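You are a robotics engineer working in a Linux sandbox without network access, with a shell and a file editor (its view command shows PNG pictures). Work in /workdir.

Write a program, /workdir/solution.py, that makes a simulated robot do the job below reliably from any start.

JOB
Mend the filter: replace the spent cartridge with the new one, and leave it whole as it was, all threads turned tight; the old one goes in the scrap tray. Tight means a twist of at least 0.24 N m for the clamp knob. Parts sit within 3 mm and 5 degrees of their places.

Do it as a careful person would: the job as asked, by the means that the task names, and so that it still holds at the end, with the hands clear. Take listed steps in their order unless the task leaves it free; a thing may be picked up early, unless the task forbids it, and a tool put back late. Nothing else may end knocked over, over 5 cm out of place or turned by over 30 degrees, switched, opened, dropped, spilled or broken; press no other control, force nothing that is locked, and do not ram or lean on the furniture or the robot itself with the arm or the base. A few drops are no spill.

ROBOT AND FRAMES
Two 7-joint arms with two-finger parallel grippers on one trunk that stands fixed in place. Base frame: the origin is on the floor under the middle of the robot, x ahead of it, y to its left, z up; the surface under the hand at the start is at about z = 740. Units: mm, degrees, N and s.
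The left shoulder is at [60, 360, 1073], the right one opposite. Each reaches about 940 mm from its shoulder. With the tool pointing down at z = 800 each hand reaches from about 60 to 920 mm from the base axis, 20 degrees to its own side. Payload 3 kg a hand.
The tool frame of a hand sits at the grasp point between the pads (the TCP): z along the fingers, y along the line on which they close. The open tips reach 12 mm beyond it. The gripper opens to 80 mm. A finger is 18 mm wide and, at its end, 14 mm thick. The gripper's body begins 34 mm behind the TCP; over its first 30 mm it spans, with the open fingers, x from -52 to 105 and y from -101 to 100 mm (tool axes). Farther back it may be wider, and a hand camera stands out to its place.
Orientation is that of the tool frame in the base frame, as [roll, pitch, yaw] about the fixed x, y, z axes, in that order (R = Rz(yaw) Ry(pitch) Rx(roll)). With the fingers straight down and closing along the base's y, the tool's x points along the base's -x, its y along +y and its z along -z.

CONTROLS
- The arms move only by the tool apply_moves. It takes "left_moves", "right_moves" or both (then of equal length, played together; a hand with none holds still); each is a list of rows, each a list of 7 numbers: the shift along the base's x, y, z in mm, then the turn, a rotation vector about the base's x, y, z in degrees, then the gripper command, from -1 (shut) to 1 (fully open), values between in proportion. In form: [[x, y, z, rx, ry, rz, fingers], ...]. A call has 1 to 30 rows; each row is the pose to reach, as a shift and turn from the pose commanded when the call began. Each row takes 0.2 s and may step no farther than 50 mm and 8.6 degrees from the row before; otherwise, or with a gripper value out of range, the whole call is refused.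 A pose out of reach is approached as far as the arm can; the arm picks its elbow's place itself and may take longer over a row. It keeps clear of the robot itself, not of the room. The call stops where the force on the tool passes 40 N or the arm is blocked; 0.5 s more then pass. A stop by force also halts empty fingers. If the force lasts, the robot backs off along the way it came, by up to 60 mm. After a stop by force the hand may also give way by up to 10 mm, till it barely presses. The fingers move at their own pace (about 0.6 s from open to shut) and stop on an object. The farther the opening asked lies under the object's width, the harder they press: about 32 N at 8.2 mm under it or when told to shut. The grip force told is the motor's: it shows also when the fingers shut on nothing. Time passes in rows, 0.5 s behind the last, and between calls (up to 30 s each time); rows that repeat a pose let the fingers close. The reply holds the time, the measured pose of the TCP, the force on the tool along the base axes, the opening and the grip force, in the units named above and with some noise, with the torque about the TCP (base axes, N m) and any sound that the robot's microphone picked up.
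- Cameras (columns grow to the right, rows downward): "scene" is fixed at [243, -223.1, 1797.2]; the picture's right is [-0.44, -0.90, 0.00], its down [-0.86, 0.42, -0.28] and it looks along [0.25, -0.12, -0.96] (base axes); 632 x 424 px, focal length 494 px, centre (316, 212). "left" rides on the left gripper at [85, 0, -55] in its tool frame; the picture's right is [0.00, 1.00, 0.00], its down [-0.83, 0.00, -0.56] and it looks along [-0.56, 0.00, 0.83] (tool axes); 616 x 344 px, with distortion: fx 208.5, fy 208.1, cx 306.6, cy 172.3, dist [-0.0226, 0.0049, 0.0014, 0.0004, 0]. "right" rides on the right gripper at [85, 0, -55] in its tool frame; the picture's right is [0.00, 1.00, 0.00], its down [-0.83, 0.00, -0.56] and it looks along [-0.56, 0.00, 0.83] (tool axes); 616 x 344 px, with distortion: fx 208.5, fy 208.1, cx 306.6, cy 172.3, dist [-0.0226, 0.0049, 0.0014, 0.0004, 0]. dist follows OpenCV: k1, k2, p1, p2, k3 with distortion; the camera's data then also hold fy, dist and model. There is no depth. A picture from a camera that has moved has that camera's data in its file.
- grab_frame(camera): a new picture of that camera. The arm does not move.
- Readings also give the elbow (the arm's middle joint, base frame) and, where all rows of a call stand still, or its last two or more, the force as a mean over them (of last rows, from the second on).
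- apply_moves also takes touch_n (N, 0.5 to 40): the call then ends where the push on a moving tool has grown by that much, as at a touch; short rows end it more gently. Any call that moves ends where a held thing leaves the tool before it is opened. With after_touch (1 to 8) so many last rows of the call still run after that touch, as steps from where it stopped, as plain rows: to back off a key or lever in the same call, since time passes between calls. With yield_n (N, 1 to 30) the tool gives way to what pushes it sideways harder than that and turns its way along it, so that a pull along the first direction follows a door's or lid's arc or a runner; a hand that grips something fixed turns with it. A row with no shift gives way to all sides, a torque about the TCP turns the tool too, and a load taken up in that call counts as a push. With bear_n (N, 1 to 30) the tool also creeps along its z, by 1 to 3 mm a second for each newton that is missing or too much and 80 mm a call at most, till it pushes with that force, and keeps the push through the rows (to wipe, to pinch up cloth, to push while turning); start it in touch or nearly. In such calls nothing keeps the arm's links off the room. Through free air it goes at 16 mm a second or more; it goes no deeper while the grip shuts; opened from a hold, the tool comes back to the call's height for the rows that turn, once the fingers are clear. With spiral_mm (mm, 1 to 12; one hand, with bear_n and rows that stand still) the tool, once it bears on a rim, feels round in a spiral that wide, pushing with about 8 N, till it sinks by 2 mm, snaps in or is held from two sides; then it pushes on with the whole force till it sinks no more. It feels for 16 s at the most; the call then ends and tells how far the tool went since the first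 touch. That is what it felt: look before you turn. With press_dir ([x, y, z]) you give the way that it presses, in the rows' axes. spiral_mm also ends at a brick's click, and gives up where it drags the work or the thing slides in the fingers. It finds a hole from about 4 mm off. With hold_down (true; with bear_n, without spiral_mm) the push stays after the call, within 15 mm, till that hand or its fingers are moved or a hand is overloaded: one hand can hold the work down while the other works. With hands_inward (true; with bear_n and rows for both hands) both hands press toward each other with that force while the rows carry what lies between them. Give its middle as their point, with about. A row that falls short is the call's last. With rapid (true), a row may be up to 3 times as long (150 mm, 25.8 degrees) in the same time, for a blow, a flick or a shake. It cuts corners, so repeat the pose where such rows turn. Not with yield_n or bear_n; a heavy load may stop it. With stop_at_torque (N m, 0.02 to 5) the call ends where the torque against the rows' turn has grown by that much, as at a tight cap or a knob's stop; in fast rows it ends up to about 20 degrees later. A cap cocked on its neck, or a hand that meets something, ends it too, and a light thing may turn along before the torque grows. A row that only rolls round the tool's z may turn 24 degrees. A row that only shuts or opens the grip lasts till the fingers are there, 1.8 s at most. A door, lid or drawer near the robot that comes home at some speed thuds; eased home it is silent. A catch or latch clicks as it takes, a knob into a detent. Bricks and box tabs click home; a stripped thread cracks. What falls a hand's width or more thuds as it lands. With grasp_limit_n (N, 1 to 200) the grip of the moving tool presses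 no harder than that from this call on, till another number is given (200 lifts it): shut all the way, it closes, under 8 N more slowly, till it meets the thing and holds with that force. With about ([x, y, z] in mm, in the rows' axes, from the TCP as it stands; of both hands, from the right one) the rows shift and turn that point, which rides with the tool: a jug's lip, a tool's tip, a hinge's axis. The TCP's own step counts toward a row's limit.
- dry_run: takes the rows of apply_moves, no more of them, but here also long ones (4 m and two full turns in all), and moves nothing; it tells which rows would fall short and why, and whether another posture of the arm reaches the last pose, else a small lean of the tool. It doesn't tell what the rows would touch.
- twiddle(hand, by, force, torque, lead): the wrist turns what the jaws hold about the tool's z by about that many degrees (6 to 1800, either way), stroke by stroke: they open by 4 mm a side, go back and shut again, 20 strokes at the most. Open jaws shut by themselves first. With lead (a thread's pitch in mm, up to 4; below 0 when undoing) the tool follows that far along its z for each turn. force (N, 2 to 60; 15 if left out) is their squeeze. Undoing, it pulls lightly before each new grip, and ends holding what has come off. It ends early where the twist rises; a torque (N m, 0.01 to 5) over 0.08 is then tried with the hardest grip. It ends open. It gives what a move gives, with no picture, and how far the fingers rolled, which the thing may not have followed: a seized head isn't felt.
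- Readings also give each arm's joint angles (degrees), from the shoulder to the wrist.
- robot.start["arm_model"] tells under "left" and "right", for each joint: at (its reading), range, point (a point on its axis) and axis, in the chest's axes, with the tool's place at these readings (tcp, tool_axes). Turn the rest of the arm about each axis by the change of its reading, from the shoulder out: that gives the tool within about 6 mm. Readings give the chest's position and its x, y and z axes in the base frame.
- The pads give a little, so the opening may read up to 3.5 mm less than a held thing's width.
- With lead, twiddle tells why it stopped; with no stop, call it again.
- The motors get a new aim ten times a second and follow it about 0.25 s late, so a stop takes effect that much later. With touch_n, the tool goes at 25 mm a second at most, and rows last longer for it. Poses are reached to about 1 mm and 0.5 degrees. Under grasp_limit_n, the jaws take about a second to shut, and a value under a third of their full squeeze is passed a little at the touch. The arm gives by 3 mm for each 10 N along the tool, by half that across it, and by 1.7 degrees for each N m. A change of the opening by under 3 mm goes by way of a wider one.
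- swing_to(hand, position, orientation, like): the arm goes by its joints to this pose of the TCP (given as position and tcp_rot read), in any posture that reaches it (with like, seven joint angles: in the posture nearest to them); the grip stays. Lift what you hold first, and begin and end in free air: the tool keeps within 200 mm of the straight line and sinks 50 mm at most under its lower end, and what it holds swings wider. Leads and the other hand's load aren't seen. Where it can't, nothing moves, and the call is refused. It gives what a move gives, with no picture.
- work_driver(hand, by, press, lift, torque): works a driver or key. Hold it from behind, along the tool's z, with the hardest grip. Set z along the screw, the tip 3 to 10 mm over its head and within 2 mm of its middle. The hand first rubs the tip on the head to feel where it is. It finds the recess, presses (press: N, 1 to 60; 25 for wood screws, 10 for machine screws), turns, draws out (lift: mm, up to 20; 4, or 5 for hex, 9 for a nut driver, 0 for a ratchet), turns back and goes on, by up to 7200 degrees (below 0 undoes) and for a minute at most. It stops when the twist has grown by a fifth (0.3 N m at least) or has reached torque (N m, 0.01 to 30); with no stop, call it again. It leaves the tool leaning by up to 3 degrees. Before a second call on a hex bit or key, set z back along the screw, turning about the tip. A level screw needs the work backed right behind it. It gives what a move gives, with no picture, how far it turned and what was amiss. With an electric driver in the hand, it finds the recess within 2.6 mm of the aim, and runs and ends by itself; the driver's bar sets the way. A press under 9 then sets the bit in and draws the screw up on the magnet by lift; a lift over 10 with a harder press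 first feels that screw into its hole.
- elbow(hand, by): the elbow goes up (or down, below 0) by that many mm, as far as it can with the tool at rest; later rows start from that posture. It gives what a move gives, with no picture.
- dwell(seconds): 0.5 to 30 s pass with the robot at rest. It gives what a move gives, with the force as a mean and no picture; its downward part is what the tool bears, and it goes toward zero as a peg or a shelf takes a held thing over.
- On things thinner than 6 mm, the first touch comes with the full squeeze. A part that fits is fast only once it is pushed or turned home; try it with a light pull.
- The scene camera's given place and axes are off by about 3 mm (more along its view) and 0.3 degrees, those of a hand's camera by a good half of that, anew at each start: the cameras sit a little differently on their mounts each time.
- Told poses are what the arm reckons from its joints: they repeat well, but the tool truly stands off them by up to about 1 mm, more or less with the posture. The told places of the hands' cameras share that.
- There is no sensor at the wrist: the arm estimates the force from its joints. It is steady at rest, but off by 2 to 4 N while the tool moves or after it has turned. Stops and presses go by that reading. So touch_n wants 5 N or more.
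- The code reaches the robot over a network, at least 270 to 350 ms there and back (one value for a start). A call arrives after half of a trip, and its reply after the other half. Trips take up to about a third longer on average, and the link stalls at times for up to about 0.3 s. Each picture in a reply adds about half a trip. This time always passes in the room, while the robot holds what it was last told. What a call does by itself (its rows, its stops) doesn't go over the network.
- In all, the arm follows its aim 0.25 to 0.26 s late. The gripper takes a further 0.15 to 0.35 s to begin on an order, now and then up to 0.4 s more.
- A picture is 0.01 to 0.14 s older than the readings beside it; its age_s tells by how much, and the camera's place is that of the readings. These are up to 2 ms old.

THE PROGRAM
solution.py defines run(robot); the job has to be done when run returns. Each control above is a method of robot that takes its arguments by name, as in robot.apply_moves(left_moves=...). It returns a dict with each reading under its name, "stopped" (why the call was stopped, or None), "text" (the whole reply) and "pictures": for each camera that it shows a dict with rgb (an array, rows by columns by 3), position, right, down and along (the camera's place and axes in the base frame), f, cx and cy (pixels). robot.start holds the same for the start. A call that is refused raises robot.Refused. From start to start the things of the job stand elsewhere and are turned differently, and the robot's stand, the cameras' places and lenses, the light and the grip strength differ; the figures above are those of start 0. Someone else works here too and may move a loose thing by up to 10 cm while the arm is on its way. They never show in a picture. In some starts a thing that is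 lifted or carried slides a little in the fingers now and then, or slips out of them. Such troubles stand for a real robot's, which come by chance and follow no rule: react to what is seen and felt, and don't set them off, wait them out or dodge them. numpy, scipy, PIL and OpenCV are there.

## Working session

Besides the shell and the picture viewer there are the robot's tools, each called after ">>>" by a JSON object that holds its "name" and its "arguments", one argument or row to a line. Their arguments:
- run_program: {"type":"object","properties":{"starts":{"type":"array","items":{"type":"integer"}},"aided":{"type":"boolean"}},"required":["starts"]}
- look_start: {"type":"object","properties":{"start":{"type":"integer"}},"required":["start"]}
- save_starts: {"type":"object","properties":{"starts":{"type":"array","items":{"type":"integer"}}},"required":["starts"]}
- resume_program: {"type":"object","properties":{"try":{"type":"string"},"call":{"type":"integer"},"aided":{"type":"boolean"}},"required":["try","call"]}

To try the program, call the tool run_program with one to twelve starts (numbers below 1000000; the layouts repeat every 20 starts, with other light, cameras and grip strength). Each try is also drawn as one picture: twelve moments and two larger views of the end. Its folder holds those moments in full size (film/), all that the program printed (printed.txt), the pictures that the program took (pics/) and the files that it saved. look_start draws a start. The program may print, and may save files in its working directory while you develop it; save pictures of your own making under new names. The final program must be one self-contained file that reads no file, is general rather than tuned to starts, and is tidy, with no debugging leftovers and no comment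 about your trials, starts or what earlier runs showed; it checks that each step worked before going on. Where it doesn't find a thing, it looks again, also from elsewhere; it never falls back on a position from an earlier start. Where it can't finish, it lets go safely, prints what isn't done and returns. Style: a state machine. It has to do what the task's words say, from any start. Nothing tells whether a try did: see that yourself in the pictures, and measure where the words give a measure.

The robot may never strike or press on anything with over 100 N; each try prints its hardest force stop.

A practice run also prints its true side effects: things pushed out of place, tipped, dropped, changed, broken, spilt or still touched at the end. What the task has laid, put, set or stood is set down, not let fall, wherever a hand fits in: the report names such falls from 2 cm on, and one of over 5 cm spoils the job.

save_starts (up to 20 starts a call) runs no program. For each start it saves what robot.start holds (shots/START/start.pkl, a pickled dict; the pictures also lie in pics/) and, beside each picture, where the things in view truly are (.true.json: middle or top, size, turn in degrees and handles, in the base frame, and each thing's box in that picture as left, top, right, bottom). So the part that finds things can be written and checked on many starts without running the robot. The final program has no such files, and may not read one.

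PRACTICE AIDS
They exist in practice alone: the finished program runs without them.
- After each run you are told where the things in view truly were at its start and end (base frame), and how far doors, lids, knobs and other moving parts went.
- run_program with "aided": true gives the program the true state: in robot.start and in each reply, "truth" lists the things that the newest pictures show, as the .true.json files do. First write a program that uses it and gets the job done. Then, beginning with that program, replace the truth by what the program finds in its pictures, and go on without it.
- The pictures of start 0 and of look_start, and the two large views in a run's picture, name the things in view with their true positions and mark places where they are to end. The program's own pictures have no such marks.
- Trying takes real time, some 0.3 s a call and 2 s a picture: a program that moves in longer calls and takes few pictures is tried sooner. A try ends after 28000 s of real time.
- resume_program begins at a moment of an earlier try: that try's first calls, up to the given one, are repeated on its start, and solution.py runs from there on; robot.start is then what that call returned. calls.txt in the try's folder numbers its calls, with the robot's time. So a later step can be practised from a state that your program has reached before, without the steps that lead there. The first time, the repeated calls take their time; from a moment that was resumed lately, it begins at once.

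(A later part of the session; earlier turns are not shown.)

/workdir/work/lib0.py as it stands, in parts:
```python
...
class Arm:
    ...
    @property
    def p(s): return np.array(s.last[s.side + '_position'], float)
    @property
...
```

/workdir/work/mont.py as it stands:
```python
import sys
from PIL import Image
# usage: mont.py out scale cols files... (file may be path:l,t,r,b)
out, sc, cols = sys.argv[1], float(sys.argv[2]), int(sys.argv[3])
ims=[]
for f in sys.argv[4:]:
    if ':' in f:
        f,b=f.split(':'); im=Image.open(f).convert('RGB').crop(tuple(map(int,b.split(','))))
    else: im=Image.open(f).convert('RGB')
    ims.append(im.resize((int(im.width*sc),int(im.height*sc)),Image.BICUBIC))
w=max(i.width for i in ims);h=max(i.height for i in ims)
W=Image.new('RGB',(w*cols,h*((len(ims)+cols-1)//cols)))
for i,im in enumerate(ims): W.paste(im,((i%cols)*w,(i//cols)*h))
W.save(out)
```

View /workdir/work/m.png

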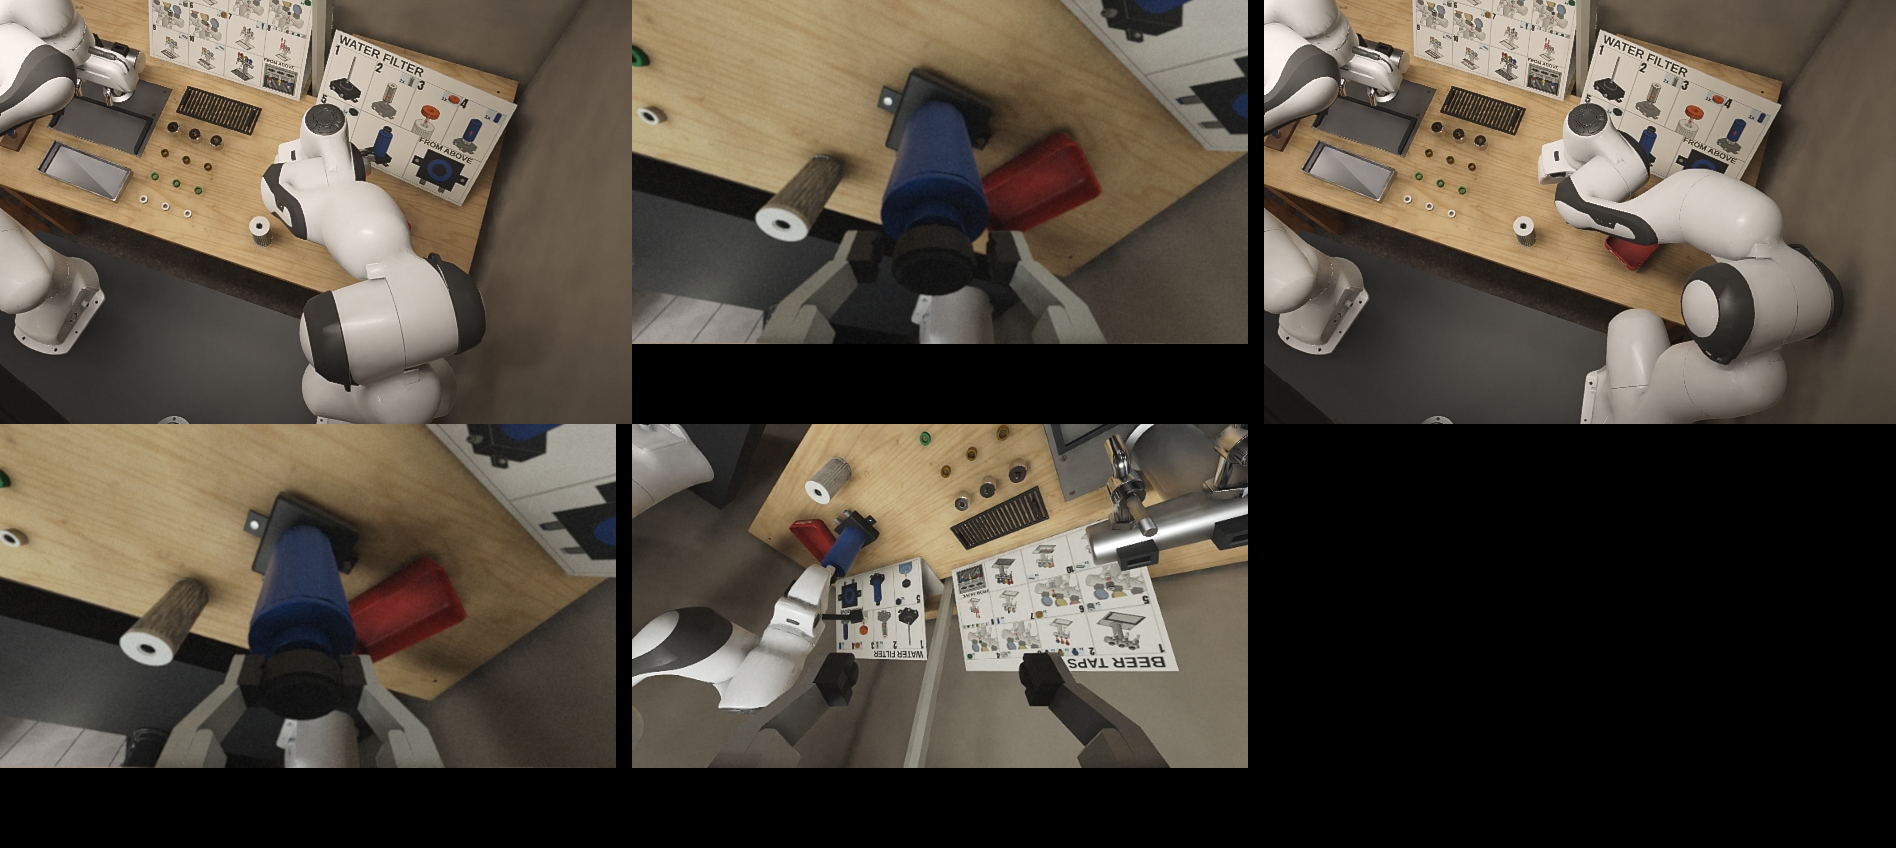

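```bash
cd /workdir; P=runs/005_start0/pics; B=:206,110,406,344; python3 work/mont.py work/m.png 2.0 4 $P/139_right.png$B $P/144_right.png$B $P/151_right.png$B $P/166_right.png$B $P/180_right.png$B $P/186_right.png$B $P/190_right.png$B $P/198_right.png$B
```

```text
(no output)
```

View /workdir/work/m.png

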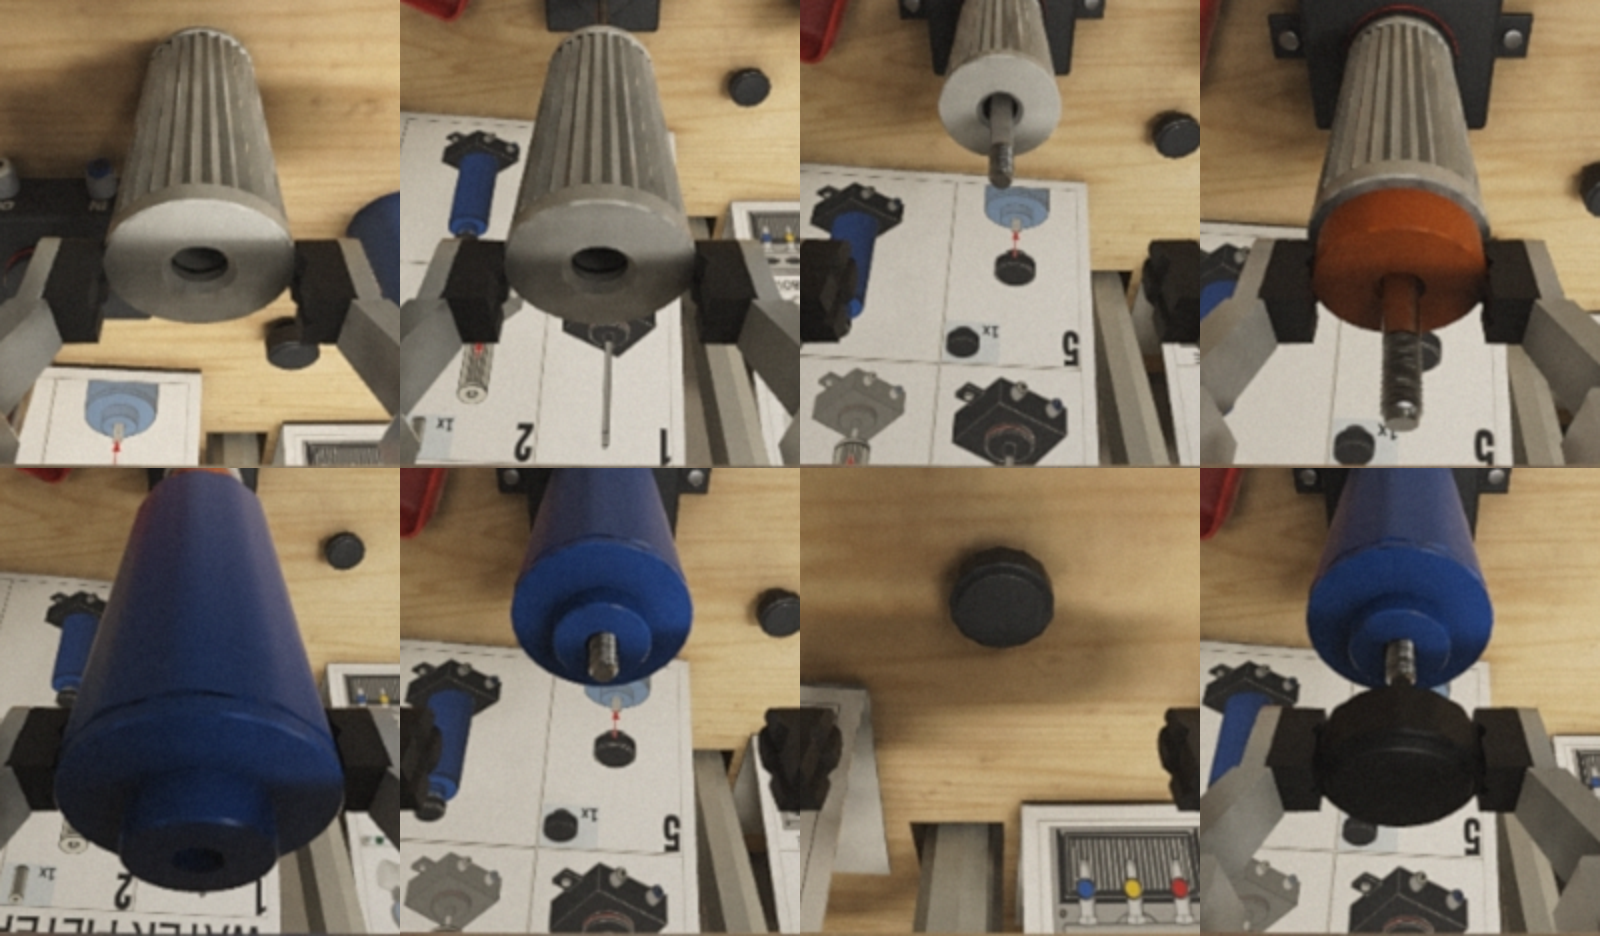

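```bash
mkdir -p /workdir/src; cd /workdir; cat > src/a_head.py <<'EOF'
"""Change the cartridge of the bench water filter.

From the base up, the filter's tie rod carries cartridge, pressure disc, housing
and clamp knob. The right hand takes the stack apart, puts the spent cartridge
in the scrap tray, rebuilds the stack round the new one and tightens the knob.
Units are mm, degrees and N, in the base frame.
"""
from dataclasses import dataclass
from functools import cached_property
from itertools import product

import cv2
import numpy as np
from scipy import ndimage
from scipy.spatial.transform import Rotation

UP = np.array([0.0, 0.0, 1.0])
BENCH = 740.0


@dataclass(frozen=True)
class Part:
    """A round part, described along its axis from its foot up."""
    name: str
    drums: tuple    # (radius, from, to) of each of its cylinders
    bores: tuple    # radius of the hole in its foot and in its top
    colour: str
    seat: float     # height of its foot over the bench when it is fitted
    grip: float     # height of the TCP over its foot when it is held

    @property
    def radius(self):
        return max(drum[0] for drum in self.drums)

    @property
    def height(self):
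        return self.drums[-1][2]


KNOB = Part("clamp knob", ((10.0, 0.0, 8.0), (17.7, 8.0, 21.7)), (4.5, 0.0), "black", 165.0, 16.0)
HOUSING = Part("housing", ((29.8, 0.0, 125.0), (15.0, 125.0, 135.0)), (26.0, 5.0), "blue", 30.0, 115.0)
DISC = Part("pressure disc", ((20.0, 0.0, 12.0),), (5.0, 5.0), "orange", 138.0, 13.5)
SPENT = Part("spent cartridge", ((23.0, 0.0, 100.0),), (7.0, 7.0), "brown", 38.0, 106.3)
NEW = Part("new cartridge", ((23.0, 0.0, 100.0),), (7.0, 7.0), "white", 38.0, 105.5)

EOF
cat > src/b_view.py <<'EOF'

# ---------------------------------------------------------------- geometry

def turn(vector):
    """Rotation matrix of a rotation vector."""
    return Rotation.from_rotvec(vector, degrees=True).as_matrix()


def unit(vector):
    return vector / (np.linalg.norm(vector, axis=-1, keepdims=True) + 1e-12)


def upright(yaw=0.0):
    """Tool axes with the fingers down; at yaw 0 the camera is on the robot's side."""
    return turn(UP * yaw) @ np.diag([-1.0, 1.0, -1.0])


def at(xy, z):
    return np.array([xy[0], xy[1], z], float)


def lattice(*axes):
    """Every combination of the given values, one a row."""
    return np.stack(np.meshgrid(*axes, indexing="ij"), -1).reshape(-1, len(axes))


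def spread(reach, step):
    return np.arange(-(reach // step), reach // step + 1) * float(step)


@dataclass
class Pose:
    """Where a part is: the middle of its foot and the way from foot to top."""
    foot: np.ndarray
    axis: np.ndarray

    def point(self, height):
        return self.foot + height * self.axis

    @property
    def tilt(self):
        return np.degrees(np.arccos(np.clip(self.axis[2], -1.0, 1.0)))


# ---------------------------------------------------------------- pictures

class View:
    """A picture with its camera; `hand` (place, axes, opening) masks the fingers in it."""

    def __init__(self, picture, hand=None, mount_error=np.zeros(5)):
        self.rgb = picture["rgb"].astype(np.float32)
        self.eye = np.array(picture["position"], float)
        self.axes = np.array([picture["right"], picture["down"], picture["along"]], float)
        self.focal = np.array([picture["f"], picture.get("fy", picture["f"])])
        self.centre = np.array([picture["cx"], picture["cy"]], float)
        self.dist = np.array(picture.get("dist", np.zeros(5)), float)
        self.hand = hand
        self.clear = np.zeros(self.rgb.shape[:2], np.float32)
        self.clear[3:-5, 3:-3] = 1.0
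        if hand:
            self.remount(mount_error)
            self._mask_fingers(*hand)

    def remount(self, error):
        """Move the camera by error[:3] in the tool's axes and its centre by error[3:] pixels."""
        self.eye = self.eye + self.hand[1] @ error[:3]
        self.centre = self.centre + error[3:]

    def _mask_fingers(self, place, axes, gap):
        tip = list(product((-10, 10), (-0.5, 16), (-12, 13)))
        shank = list(product((-11, 11), (3, 18), (-10,))) + list(product((-13, 13), (6, 42), (-40,)))
        for side, corners in product((-1, 1), (tip, shank)):
            points = (np.array(corners, float) + [0, gap / 2, 0]) * [1, side, 1]
            pixels = self.project(place + points @ axes.T).round().astype(np.int32)
            cv2.fillConvexPoly(self.clear, cv2.convexHull(pixels), 0.0)

    def project(self, points):
        local = (points - self.eye) @ self.axes.T
        depth = np.maximum(local[..., 2], 1.0)
        x, y = np.clip(local[..., 0] / depth, -3, 3), np.clip(local[..., 1] / depth, -3, 3)
        k1, k2, p1, p2, k3 = self.dist
        r2 = np.minimum(x * x + y * y, 4.0)
        gain = 1 + r2 * (k1 + r2 * (k2 + r2 * k3))
        bent = np.stack([x * gain + 2 * p1 * x * y + p2 * (r2 + 2 * x * x),
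                         y * gain + 2 * p2 * x * y + p1 * (r2 + 2 * y * y)], -1)
        return bent * self.focal + self.centre

    @staticmethod
    def read(image, pixels):
        """The image's values at pixels of shape (rows, columns, 2); 0 outside it."""
        pixels = pixels.astype(np.float32)
        return np.concatenate([cv2.remap(image, pixels[i:i + 30000], None, cv2.INTER_LINEAR)
                               for i in range(0, len(pixels), 30000)])

    @cached_property
    def tones(self):
        """Brightness and two colour differences."""
        mix = np.array([[0.33, 0.34, 0.33], [0.7, -0.7, 0.0], [0.5, 0.5, -1.0]], np.float32)
        return cv2.GaussianBlur(self.rgb, (0, 0), 0.7) @ mix.T

    @cached_property
    def level(self):
        """The step in tone, per pixel, that counts as a clear edge at each place."""
        return 1.5 + 0.03 * cv2.GaussianBlur(self.tones[..., 0], (0, 0), 2.0)

    @cached_property
    def slopes(self):
        gx = cv2.Scharr(self.tones, cv2.CV_32F, 1, 0) / 32
        gy = cv2.Scharr(self.tones, cv2.CV_32F, 0, 1) / 32
        products = np.stack([(gx * gx).sum(-1), (gx * gy).sum(-1), (gy * gy).sum(-1)], -1)
        return products / self.level[..., None] ** 2

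    def edge_support(self, pixels, normals):
        """From 0 to 1: how clearly an edge runs across each normal."""
        xx, xy, yy = np.moveaxis(self.read(self.slopes, pixels), -1, 0)
        nx, ny = normals[..., 0], normals[..., 1]
        across = xx * nx * nx + 2 * xy * nx * ny + yy * ny * ny
        strength = np.maximum(across - 4 * (xx + yy - across), 0)
        return strength / (strength + 1)

    def nearest_edges(self, pixels, normals, reach):
        """Way along each normal to the edge near it, in pixels, and that edge's weight."""
        steps = spread(reach + 0.75, 0.25)
        profile = self.read(self.tones, pixels[:, None] + steps[:, None] * normals[:, None])
        slope = ndimage.gaussian_filter1d(profile, 2.0, axis=1, order=1, mode="nearest")
        slope = 4 * np.linalg.norm(slope, axis=-1) / (self.read(self.level, pixels[:, None]) + 1e-3)
        before, here, after = slope[:, :-2], slope[:, 1:-1], slope[:, 2:]
        peaks = (here > before) & (here >= after)
        merit = peaks * here / (here + 2) * np.exp(-(steps[1:-1] / reach) ** 2)
        best = np.arange(len(pixels)), merit.argmax(1)
        bend = np.minimum(before[best] - 2 * here[best] + after[best], -1e-6)
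        way = steps[1:-1][best[1]] + 0.125 * np.clip((before[best] - after[best]) / bend, -1, 1)
        support = self.edge_support((pixels + way[:, None] * normals)[None], normals)[0]
        return way, support * peaks[best]


def crossing(part, starts, ways):
    """For lines in the part's own axes: where each enters and leaves each drum."""
    a = (ways[:, :2] ** 2).sum(1) + 1e-9
    b = (starts[:, :2] * ways[:, :2]).sum(1)
    rise = np.where(np.abs(ways[:, 2]) < 1e-6, 1e-6, ways[:, 2])
    for radius, low, high in part.drums:
        root = np.sqrt(np.maximum(b * b - a * ((starts[:, :2] ** 2).sum(1) - (radius - 0.1) ** 2), 0))
        ends = np.sort([(low + 0.1 - starts[:, 2]) / rise, (high - 0.1 - starts[:, 2]) / rise], 0)
        yield np.maximum((-b - root) / a, ends[0]), np.minimum((-b + root) / a, ends[1])


def part_axes(pose, eye):
    """Rows: toward the eye, sideways, and along the part."""
    side = unit(np.cross(pose.axis, eye - pose.foot + 1e-6))
    return np.array([np.cross(side, pose.axis), side, pose.axis])


def hides(part, pose, eye, points):
    """Which of the points lie behind the part, seen from the eye."""
    frame = part_axes(pose, eye)
    lines = (points - pose.foot) @ frame.T, unit(eye - points) @ frame.T
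    return np.any([leave > np.maximum(enter, 0) for enter, leave in crossing(part, *lines)], 0)


def outline(part, pose, eye):
    """Points on the part's rims and flanks, the edges' directions there, and which can be seen."""
    frame = part_axes(pose, eye)
    distance, _, eye_height = frame @ (eye - pose.foot)
    points, runs, shown = [], [], []

    def arc(radius, height, start, end, count, visible):
        angle = start + (end - start) * (np.arange(count) + 0.5) / count
        points.append(np.c_[radius * np.cos(angle), radius * np.sin(angle), np.full(count, height)])
        runs.append(np.c_[-np.sin(angle), np.cos(angle), np.zeros(count)])
        shown.append(np.full(count, visible))

    for radius, low, high in part.drums:
        half = np.arccos(min(radius / distance, 1.0))
        for height, facing in ((low, eye_height < low), (high, eye_height > high)):
            crisp = not facing or part in (NEW, SPENT)
            arc(radius, height, -half, half, int(radius * 0.8), half > 0.2 and crisp)
            arc(radius, height, half, 2 * np.pi - half, int(radius * 1.4), facing)
        heights = np.arange(low + 2, high, 5.0)
        for angle in (-half, half):
            points.append(np.outer(heights, UP) + [radius * np.cos(angle), radius * np.sin(angle), 0])
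            runs.append(np.tile(UP, (len(heights), 1)))
            shown.append(np.full(len(heights), half > 0.5))
    arc(part.bores[0], 0.0, 0, 2 * np.pi, 14, eye_height < -0.2 * distance)
    arc(part.bores[1], part.height, 0, 2 * np.pi, 14,
        part.bores[1] > 0 and eye_height > part.height + 0.2 * distance)
    points = pose.foot + np.concatenate(points) @ frame
    return points, np.concatenate(runs) @ frame, np.concatenate(shown) & ~hides(part, pose, eye, points)


def trace(view, part, pose, others=()):
    """The part's outline in a view: points, pixels, normals, and which of them are in plain sight."""
    points, runs, shown = outline(part, pose, view.eye)
    pixels = view.project(points)
    normals = unit(view.project(points + 0.1 * runs) - pixels)[:, ::-1] * [1, -1]
    shown &= view.read(view.clear, pixels[None])[0] > 0.99
    for other, other_pose in others:
        shown &= ~hides(other, other_pose, view.eye, points)
    return points, pixels, normals, shown


def fit_edges(model, guess, doubt, reaches=(3.0, 2.0, 1.5, 1.5)):
    """Adjust numbers till outlines lie on edges; returns them with the share of outline matched.

    model(numbers) lists (view, part, pose, others in front); doubt is the guess's spread.
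    """
    guess = np.array(guess, float)
    numbers, prior, share = guess.copy(), np.diag(1 / np.square(doubt)), 0.0
    for reach in reaches:
        nudged = [model(numbers + 0.01 * step) for step in np.eye(len(numbers))]
        slopes, ways, weights = [], [], []
        for i, (view, part, pose, others) in enumerate(model(numbers)):
            _, pixels, normals, shown = trace(view, part, pose, others)
            if shown.sum() < 8:
                continue
            moved = [v.project(outline(part, p, v.eye)[0]) for v, _, p, _ in (n[i] for n in nudged)]
            slopes.append(((np.array(moved) - pixels) * normals).sum(-1).T[shown] / 0.01)
            way, weight = view.nearest_edges(pixels[shown], normals[shown], reach)
            ways.append(way)
            weights.append(weight)
        if not ways:
            return numbers, 0.0
        slopes, ways, weights = map(np.concatenate, (slopes, ways, weights))
        change = np.zeros(len(numbers))
        for scale in (reach, reach / 2, reach / 4, reach / 4):
            trust = 2 * weights / (1 + ((ways - slopes @ change) / scale) ** 2) ** 2
            change = np.linalg.solve((slopes.T * trust) @ slopes + prior,
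                                     (slopes.T * trust) @ ways + prior @ (guess - numbers))
        numbers += change
        share = np.mean(weights * np.exp(-((ways - slopes @ change) / 1.2) ** 2))
    return numbers, share

EOF
cat > work/dev.py <<'EOF'
import json, glob, os, sys, pickle, copy, time, types
import numpy as np, cv2
from PIL import Image
src = ''.join(open(f).read() for f in sorted(glob.glob('/workdir/src/*.py')))
open('/workdir/work/sol.py','w').write(src)
sys.path.insert(0,'/workdir/work')
from sol import *
import sol
np.set_printoptions(precision=2, suppress=True, linewidth=160)
def loadpic(path):
    d = json.load(open(path[:-4] + '.json')); d['rgb'] = np.array(Image.open(path).convert('RGB')); return d
CAM = np.array([[0,1,0],[-0.8269,0,-0.5623],[-0.5623,0,0.8269]])
def handof(d, gap=80):
    A = np.array([d['right'], d['down'], d['along']])
    R = A.T @ CAM
    return (np.array(d['position']) - R @ [85,0,-55], R, gap)
def loadview(path, gap=80, err=np.zeros(5)):
    d = loadpic(path)
    return View(d, None if 'scene' in path else handof(d, gap), err)
def overlay(view, items, scale=4, pad=25, box=None):
    T = [trace(view, p, q) for p, q in items]
    allp = np.concatenate([t[1][t[3]] if t[3].any() else t[1] for t in T])
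    lo = np.maximum(allp.min(0) - pad, 0).astype(int); hi = np.minimum(allp.max(0) + pad, view.rgb.shape[1::-1]).astype(int)
    if box: lo, hi = np.array(box[:2]), np.array(box[2:])
    im = view.rgb[lo[1]:hi[1], lo[0]:hi[0]]
    im = (255 * (im / 255) ** 0.7).astype(np.uint8)
    im = cv2.resize(im, None, fx=scale, fy=scale, interpolation=cv2.INTER_CUBIC)
    for t in T:
        for p in t[1][t[3]]:
            cv2.circle(im, tuple(((p - lo + 0.5) * scale - 0.5).round().astype(int)), 1, (0, 255, 0), -1)
    return im
def sheet(ims, path='/workdir/work/m.png', cols=4, size=None):
    if size: ims=[cv2.resize(i,None,fx=size/max(i.shape[:2]),fy=size/max(i.shape[:2]),interpolation=cv2.INTER_AREA) for i in ims]
    w = max(i.shape[1] for i in ims); h = max(i.shape[0] for i in ims)
    W = np.zeros((h * ((len(ims) + cols - 1) // cols), w * cols, 3), np.uint8)
    for k, i in enumerate(ims):
        W[(k // cols) * h:(k // cols) * h + i.shape[0], (k % cols) * w:(k % cols) * w + i.shape[1]] = i
    Image.fromarray(W).save(path)
def starttruth(s):
    T={}
    for c in ['scene','left','right']:
        for t in json.load(open(f'/workdir/shots/{s}/pics/000_{c}.true.json'))['things']:
            T.setdefault(t['name'],t)
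    return T
EOF
ls runs/007_start3/pics/*.png | xargs -n1 basename | xargs
cat > work/t1.py <<'EOF'
from dev import *
from dataclasses import replace
fs = sorted(glob.glob('runs/007_start3/pics/*right.png'))[3:7]
V = [loadview(f) for f in fs]
for v in V: v.slopes
def mk(n):
    K = replace(KNOB, drums=((10,0,n[8]),(n[9],n[8],n[10])))
    H = replace(HOUSING, drums=((n[11],0,n[12]),(15,n[12],135)))
    return K,H
def model(n):
    K,H = mk(n); out=[]
    k = Pose(at(n,905),UP); h = Pose(at(n,770),UP)
    for v in V:
        w = copy.copy(v); w.remount(n[3:8])
        out += [(w,K,k,()),(w,H,h,[(K,k)])]
    return out
n,s = fit_edges(model,[440,-135,0,0,0,0,0,0,8.3,17.7,21.7,29.8,125.3],[3,3,1,1.5,1.5,1.5,.7,.7,2,.2,.3,.2,2],(4,3,2,2,1.5,1.5))
print(n,s)
M=model(n)
sheet([overlay(M[2*i][0],[(m[1],m[2]) for m in M[2*i:2*i+2]],3) for i in range(4)])
EOF
python3 work/t1.py
```

```text
000_left.png 000_right.png 000_scene.png 003_right.png 006_right.png 010_right.png 013_right.png 017_right.png 021_right.png
[ 440.29 -134.75    0.      0.14    2.14   -1.93   -0.34   -0.13    8.3    17.7    21.7    29.8   125.3 ] 0.6737519463034578
```

View /workdir/work/m.png

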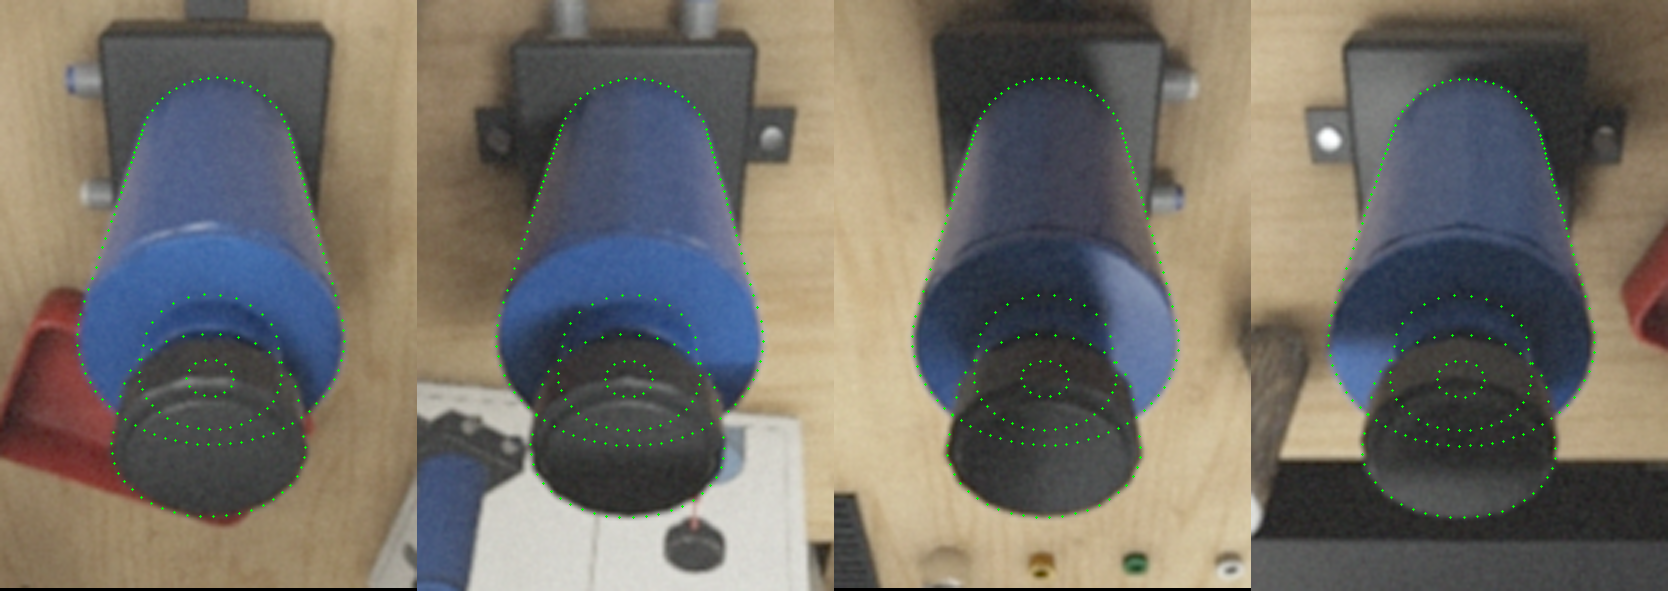

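```bash
cd /workdir; sed -i 's/moved = \[v.project(outline(part, p, v.eye)\[0\]) for v, _, p, _ in (n\[i\] for n in nudged)\]/moved = [v.project(outline(q, p, v.eye)[0]) for v, q, p, _ in (n[i] for n in nudged)]/' src/b_view.py
cat > work/t2.py <<'EOF'
from dev import *
from dataclasses import replace
V3 = [loadview(f) for f in sorted(glob.glob('runs/007_start3/pics/*right.png'))[3:7]]
def L(r,i,gap=80): return loadview(f'runs/{r:03d}_start0/pics/{i:03d}_right.png',gap)
stack=[L(2,4),L(2,6),L(2,8,56),L(5,206,54),L(5,209,54),L(5,212,54),L(2,13,54),L(2,16,54)]
kz=[905,905,905,None,None,905,907.5,910]
hous=[L(3,36),L(3,38),L(3,40),L(5,186)]
disc=[L(3,57),L(3,59),L(5,169),L(4,85,64)]
cart=[L(4,102,72),L(5,151,72),L(4,108,45),L(5,148,45)]
for v in V3+stack+hous+disc+cart: v.slopes
names='x3 y3 tx3 ty3 e3x e3y e3z u3 v3 x0 y0 tx0 ty0 e0x e0y e0z u0 v0 kz0 kr kz1 hr hz br bz hb dr dh db cr ch cb dx dy sx sy nx ny'.split()
g=[440,-135,0,0,0.1,2.1,-1.9,0,0,540,-335,0,0,0,0,0,0,0,8.3,17.7,21.7,29.8,125.3,15.3,135,5,19.9,12.1,5,23.1,100,7,0,0,0,0,0,0]
d=[3,3,.2,.2,1.5,1.5,1.5,.7,.7]*2+[2,.1,.3,.1,2,.1,.3,1,.1,.2,1,.1,.2,1]+[1]*6
def model(n):
    p=dict(zip(names,n))
    K = replace(KNOB, drums=((10,0,p['kz0']),(p['kr'],p['kz0'],p['kz1'])))
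    H = replace(HOUSING, drums=((p['hr'],0,p['hz']),(p['br'],p['hz'],p['bz'])),bores=(26,p['hb']))
    D = replace(DISC, drums=((p['dr'],0,p['dh']),),bores=(5,p['db']))
    C = replace(NEW, drums=((p['cr'],0,p['ch']),),bores=(7,p['cb']))
    out=[]
    def cam(v,e): w=copy.copy(v); w.remount(e); return w
    def pose(m,z,o=(0,0)):
        a=turn([m[2],m[3],0])@UP
        return Pose(at(m,920)+a*(z-920)+at(o,0),a)
    for v in V3:
        w=cam(v,n[4:9]); k=pose(n,905); out+=[(w,K,k,()),(w,H,pose(n,770),[(K,k)])]
    m=n[9:]
    for v,z in zip(stack,kz):
        w=cam(v,m[4:9]); k=pose(m,z or 908); out+=[(w,H,pose(m,770),[(K,k)])]
        if z: out+=[(w,K,k,())]
    for v in hous: out.append((cam(v,m[4:9]),H,pose(m,770),()))
    for v in disc: out.append((cam(v,m[4:9]),D,pose(m,878,(p['dx'],p['dy'])),()))
    for i,v in enumerate(cart): out.append((cam(v,m[4:9]),C,pose(m,778,(p['nx'],p['ny']) if i%2 else (p['sx'],p['sy'])),()))
    return out
import re,inspect
s=inspect.getsource(sol.outline).replace('int(radius * 0.8)','20').replace('int(radius * 1.4)','36').replace('np.arange(low + 2, high, 5.0)','np.linspace(low+2,high-2,3 if high-low<30 else 20)').replace('part in (NEW, SPENT)','"cartridge" in part.name')
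exec(s,sol.__dict__)
n,s = fit_edges(model,g,d,(4,3,2,2,1.5,1.5))
print({k:round(float(v),2) for k,v in zip(names,n)},s)
M=model(n)
sheet([overlay(m[0],[(m[1],m[2])],4,12) for m in [M[i] for i in (13,-12,-10,-7,-5,-4,-3,-1)]],size=450)
EOF
python3 work/t2.py
```

```text
{'x3': 440.28, 'y3': -134.77, 'tx3': 0.09, 'ty3': -0.03, 'e3x': 0.52, 'e3y': 2.22, 'e3z': -0.63, 'u3': -0.18, 'v3': -0.6, 'x0': 540.06, 'y0': -334.2, 'tx0': -0.05, 'ty0': -0.11, 'e0x': 0.14, 'e0y': 0.84, 'e0z': -0.33, 'u0': 0.15, 'v0': -0.98, 'kz0': 7.93, 'kr': 17.71, 'kz1': 20.43, 'hr': 29.79, 'hz': 124.3, 'br': 15.16, 'bz': 135.23, 'hb': 4.8, 'dr': 19.84, 'dh': 12.16, 'db': 5.82, 'cr': 23.04, 'ch': 100.04, 'cb': 8.44, 'dx': 0.58, 'dy': 0.15, 'sx': 0.43, 'sy': 0.02, 'nx': -0.28, 'ny': -0.45} 0.6243338271628257
```

View /workdir/work/m.png

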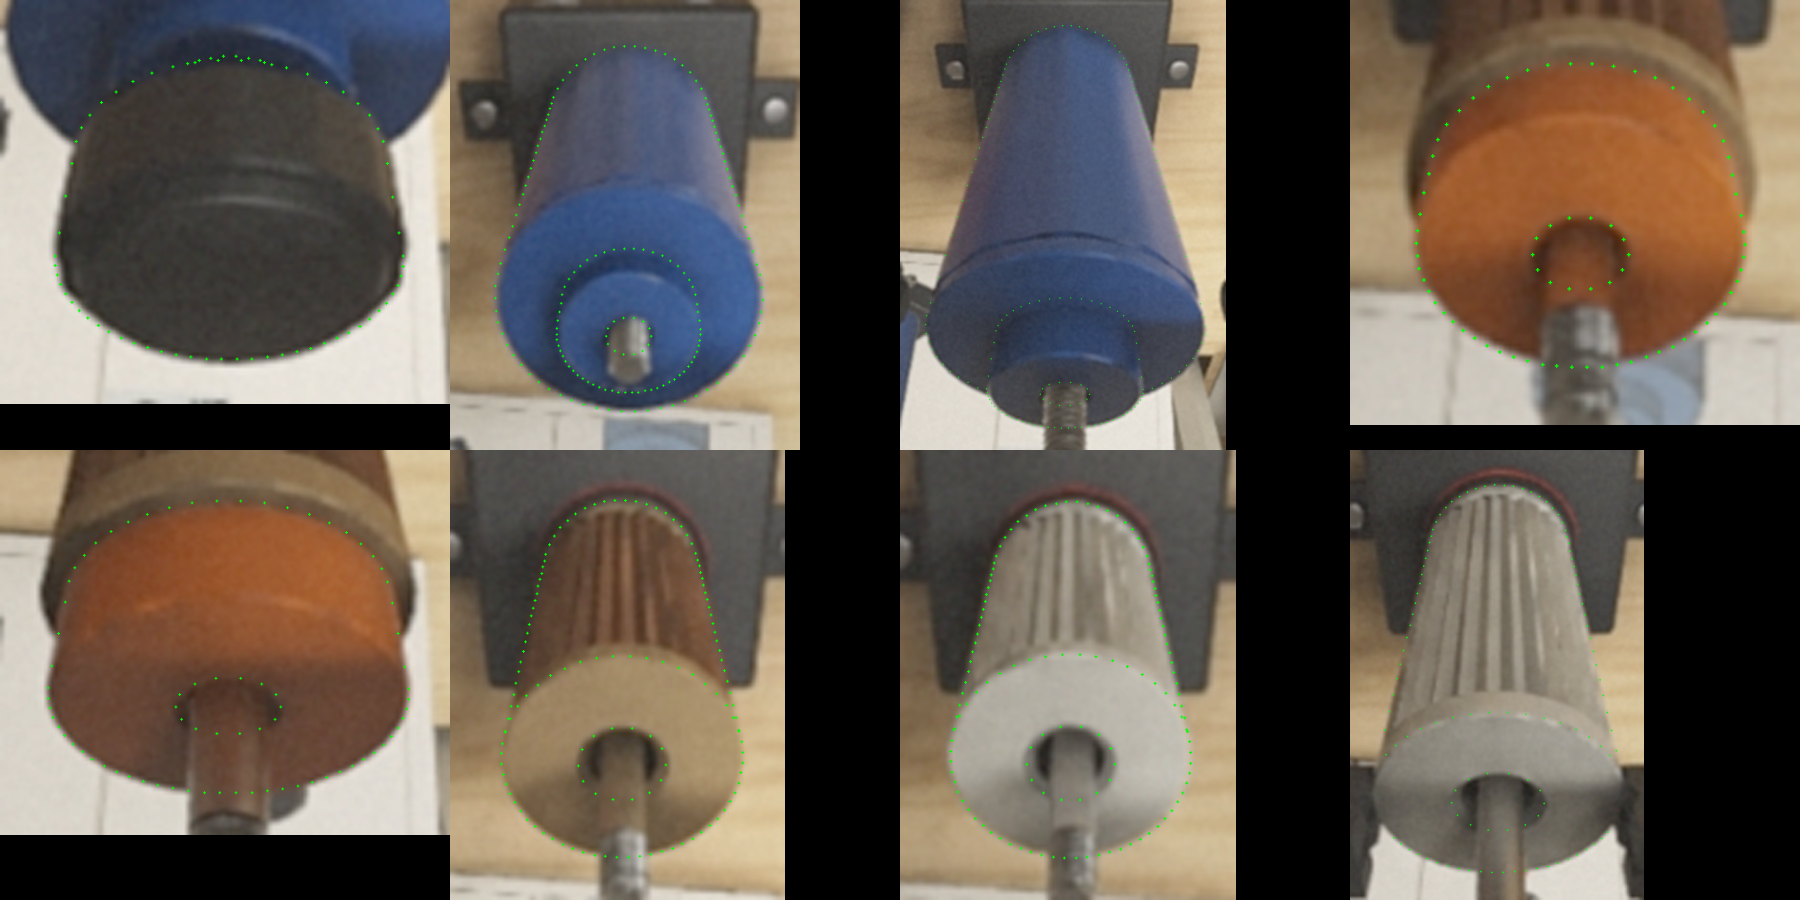

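```bash
cd /workdir; cat > work/t3.py <<'EOF'
from dev import *
def ch(c): c=c+4; return np.log([c[0]/c[1], c[2]/c[1]])
ims=[]
for s in range(20):
    T=starttruth(s)
    f=np.array(T['filter housing']['centre']); n=np.array(T['new cartridge']['centre']); t=np.array(T['scrap tray']['top'])
    for c in ['right','left']:
        v=loadview(f'shots/{s}/pics/000_{c}.png')
        def smp(P):
            px=v.project(np.array(P))[None]
            if v.read(v.clear,px).min()<1: return '      -       '
            c=np.median(v.read(v.rgb,px)[0],0); return '%5.2f %5.2f %3d'%(*ch(c),c[1])
        ring=np.array([[np.cos(a),np.sin(a),0] for a in np.arange(0,6.28,.5)])
        if s%3==0 or c=='right': print(s,c[0],'wood',smp(at(f,740)+ring*20+[-30,240,0]),'| white',smp(at(n,840)+ring*15),'| blue',smp(at(f,840)+ring*10),'| black',smp(at(f,927)+ring*9),'| red',smp(t+ring*20))
    v=loadview(f'shots/{s}/pics/000_right.png')
    ims.append(cv2.resize(v.rgb.astype(np.uint8),None,fx=.6,fy=.6,interpolation=cv2.INTER_AREA))
sheet(ims,cols=5)
ims=[]
for f in sorted(glob.glob('runs/007_start3/pics/*right.png'))[1:3]:
    v=loadview(f); ims.append(v.rgb.astype(np.uint8))
    G=lattice(440+spread(300,1.5)[::-1],-135+spread(500,1.5)[::-1],[740]).reshape(401,-1,3)
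    im=v.read(v.rgb*(0.5+0.5*v.clear[...,None]),v.project(G)).astype(np.uint8)
    im[200+np.arange(-3,4)*200//3,::4]=0; im[::4,333+np.arange(-4,5)*200//3]=0
    ims.append(im)
sheet(ims,'work/m2.png',cols=2)
EOF
python3 work/t3.py
```

```text
0 r wood  0.12 -0.30 200 | white  0.03 -0.05 226 | blue -0.21  0.44  58 | black  0.01 -0.06  54 | red  0.94 -0.13  70
0 l wood  0.15 -0.30 178 | white  0.02 -0.05 213 | blue -0.31  0.49  68 | black  0.01 -0.03  49 | red  1.01 -0.13  56
1 r wood  0.13 -0.31 159 | white -0.00 -0.03 191 | blue -0.07  0.27  40 | black -0.01  0.00  43 | red  0.58 -0.07  82
2 r wood  0.20 -0.30 169 | white  0.11 -0.08 175 | blue -0.06  0.31  41 | black  0.07 -0.04  42 | red  0.83 -0.07  60
3 r wood  0.15 -0.30 153 | white       -        | blue -0.06  0.24  37 | black -0.03 -0.02  38 | red  0.76 -0.07  63
3 l wood  0.16 -0.31 160 | white  0.00 -0.04 215 | blue -0.23  0.54  59 | black -0.01 -0.02  41 | red  0.98 -0.10  50
4 r wood  0.16 -0.22  88 | white  0.01 -0.01 223 | blue -0.07  0.28  41 | black -0.02  0.02  47 | red  0.49 -0.02 103
5 r wood  0.09 -0.21 199 | white  0.04 -0.06 191 | blue  0.05  0.23  40 | black  0.13 -0.07  57 | red  0.79 -0.13  70
6 r wood  0.19 -0.38 146 | white  0.04 -0.09 184 | blue -0.02  0.15  34 | black  0.07 -0.08  35 | red  0.88 -0.16  50
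6 l wood  0.25 -0.42 150 | white  0.08 -0.13 195 | blue -0.16  0.35  56 | black  0.08 -0.11  43 | red  1.09 -0.20  41
7 r wood  0.14 -0.22 191 | white  0.01 -0.01 241 | blue -0.03  0.34  49 | black  0.02  0.06  56 | red  0.72  0.01  84
8 r wood  0.11 -0.27 148 | white -0.03 -0.02 193 | blue -0.31  0.53  44 | black -0.05 -0.06  41 | red  0.72 -0.03  58
9 r wood  0.20 -0.36 145 | white  0.04 -0.07 196 | blue -0.15  0.32  43 | black  0.01 -0.05  48 | red  0.96 -0.13  55
9 l wood  0.22 -0.36 138 | white  0.06 -0.07 189 | blue -0.24  0.46  53 | black  0.05 -0.03  44 | red  1.08 -0.14  45
10 r wood  0.12 -0.30 190 | white  0.02 -0.04 204 | blue -0.09  0.27  47 | black  0.07 -0.04  43 | red  0.96 -0.10  58
11 r wood  0.07 -0.17 236 | white -0.00 -0.00 254 | blue  0.01  0.24  54 | black       -        | red  0.64 -0.09 114
12 r wood  0.11 -0.28 191 | white  0.02 -0.03 229 | blue -0.02  0.19  43 | black  0.03 -0.06  54 | red  0.71 -0.12  79
12 l wood  0.08 -0.23 220 | white -0.00 -0.00 254 | blue -0.36  0.52  88 | black  0.01 -0.01  66 | red  1.05 -0.11  58
13 r wood  0.12 -0.31 193 | white  0.02 -0.07 213 | blue -0.00  0.15  42 | black  0.00 -0.06  47 | red  0.72 -0.13  79
14 r wood  0.16 -0.21 196 | white  0.05 -0.05 241 | blue -0.17  0.39  71 | black  0.08 -0.06  63 | red  1.01 -0.18  68
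15 r wood  0.11 -0.18  77 | white  0.02 -0.06 189 | blue -0.22  0.36  47 | black  0.00 -0.04  45 | red  1.05 -0.13  46
15 l wood  0.18 -0.38 123 | white  0.03 -0.08 181 | blue -0.31  0.49  52 | black  0.05 -0.06  40 | red  1.08 -0.15  40
16 r wood  0.09 -0.27 162 | white -0.03 -0.03 199 | blue -0.11  0.36  36 | black -0.05 -0.03  36 | red  0.97 -0.13  49
17 r wood  0.19 -0.30 170 | white  0.05 -0.06 211 | blue -0.09  0.19  49 | black  0.05 -0.05  46 | red  0.59 -0.10 101
18 r wood  0.19 -0.34 150 | white  0.06 -0.07 160 | blue  0.03  0.18  34 | black  0.08 -0.05  35 | red  0.92 -0.11  52
18 l wood  0.23 -0.37 149 | white  0.10 -0.13 156 | blue -0.16  0.42  53 | black  0.08 -0.10  43 | red  1.12 -0.17  43
19 r wood  0.15 -0.22 149 | white  0.03 -0.03 204 | blue -0.19  0.50  59 | black  0.01 -0.03  50 | red  0.91 -0.08  52
```

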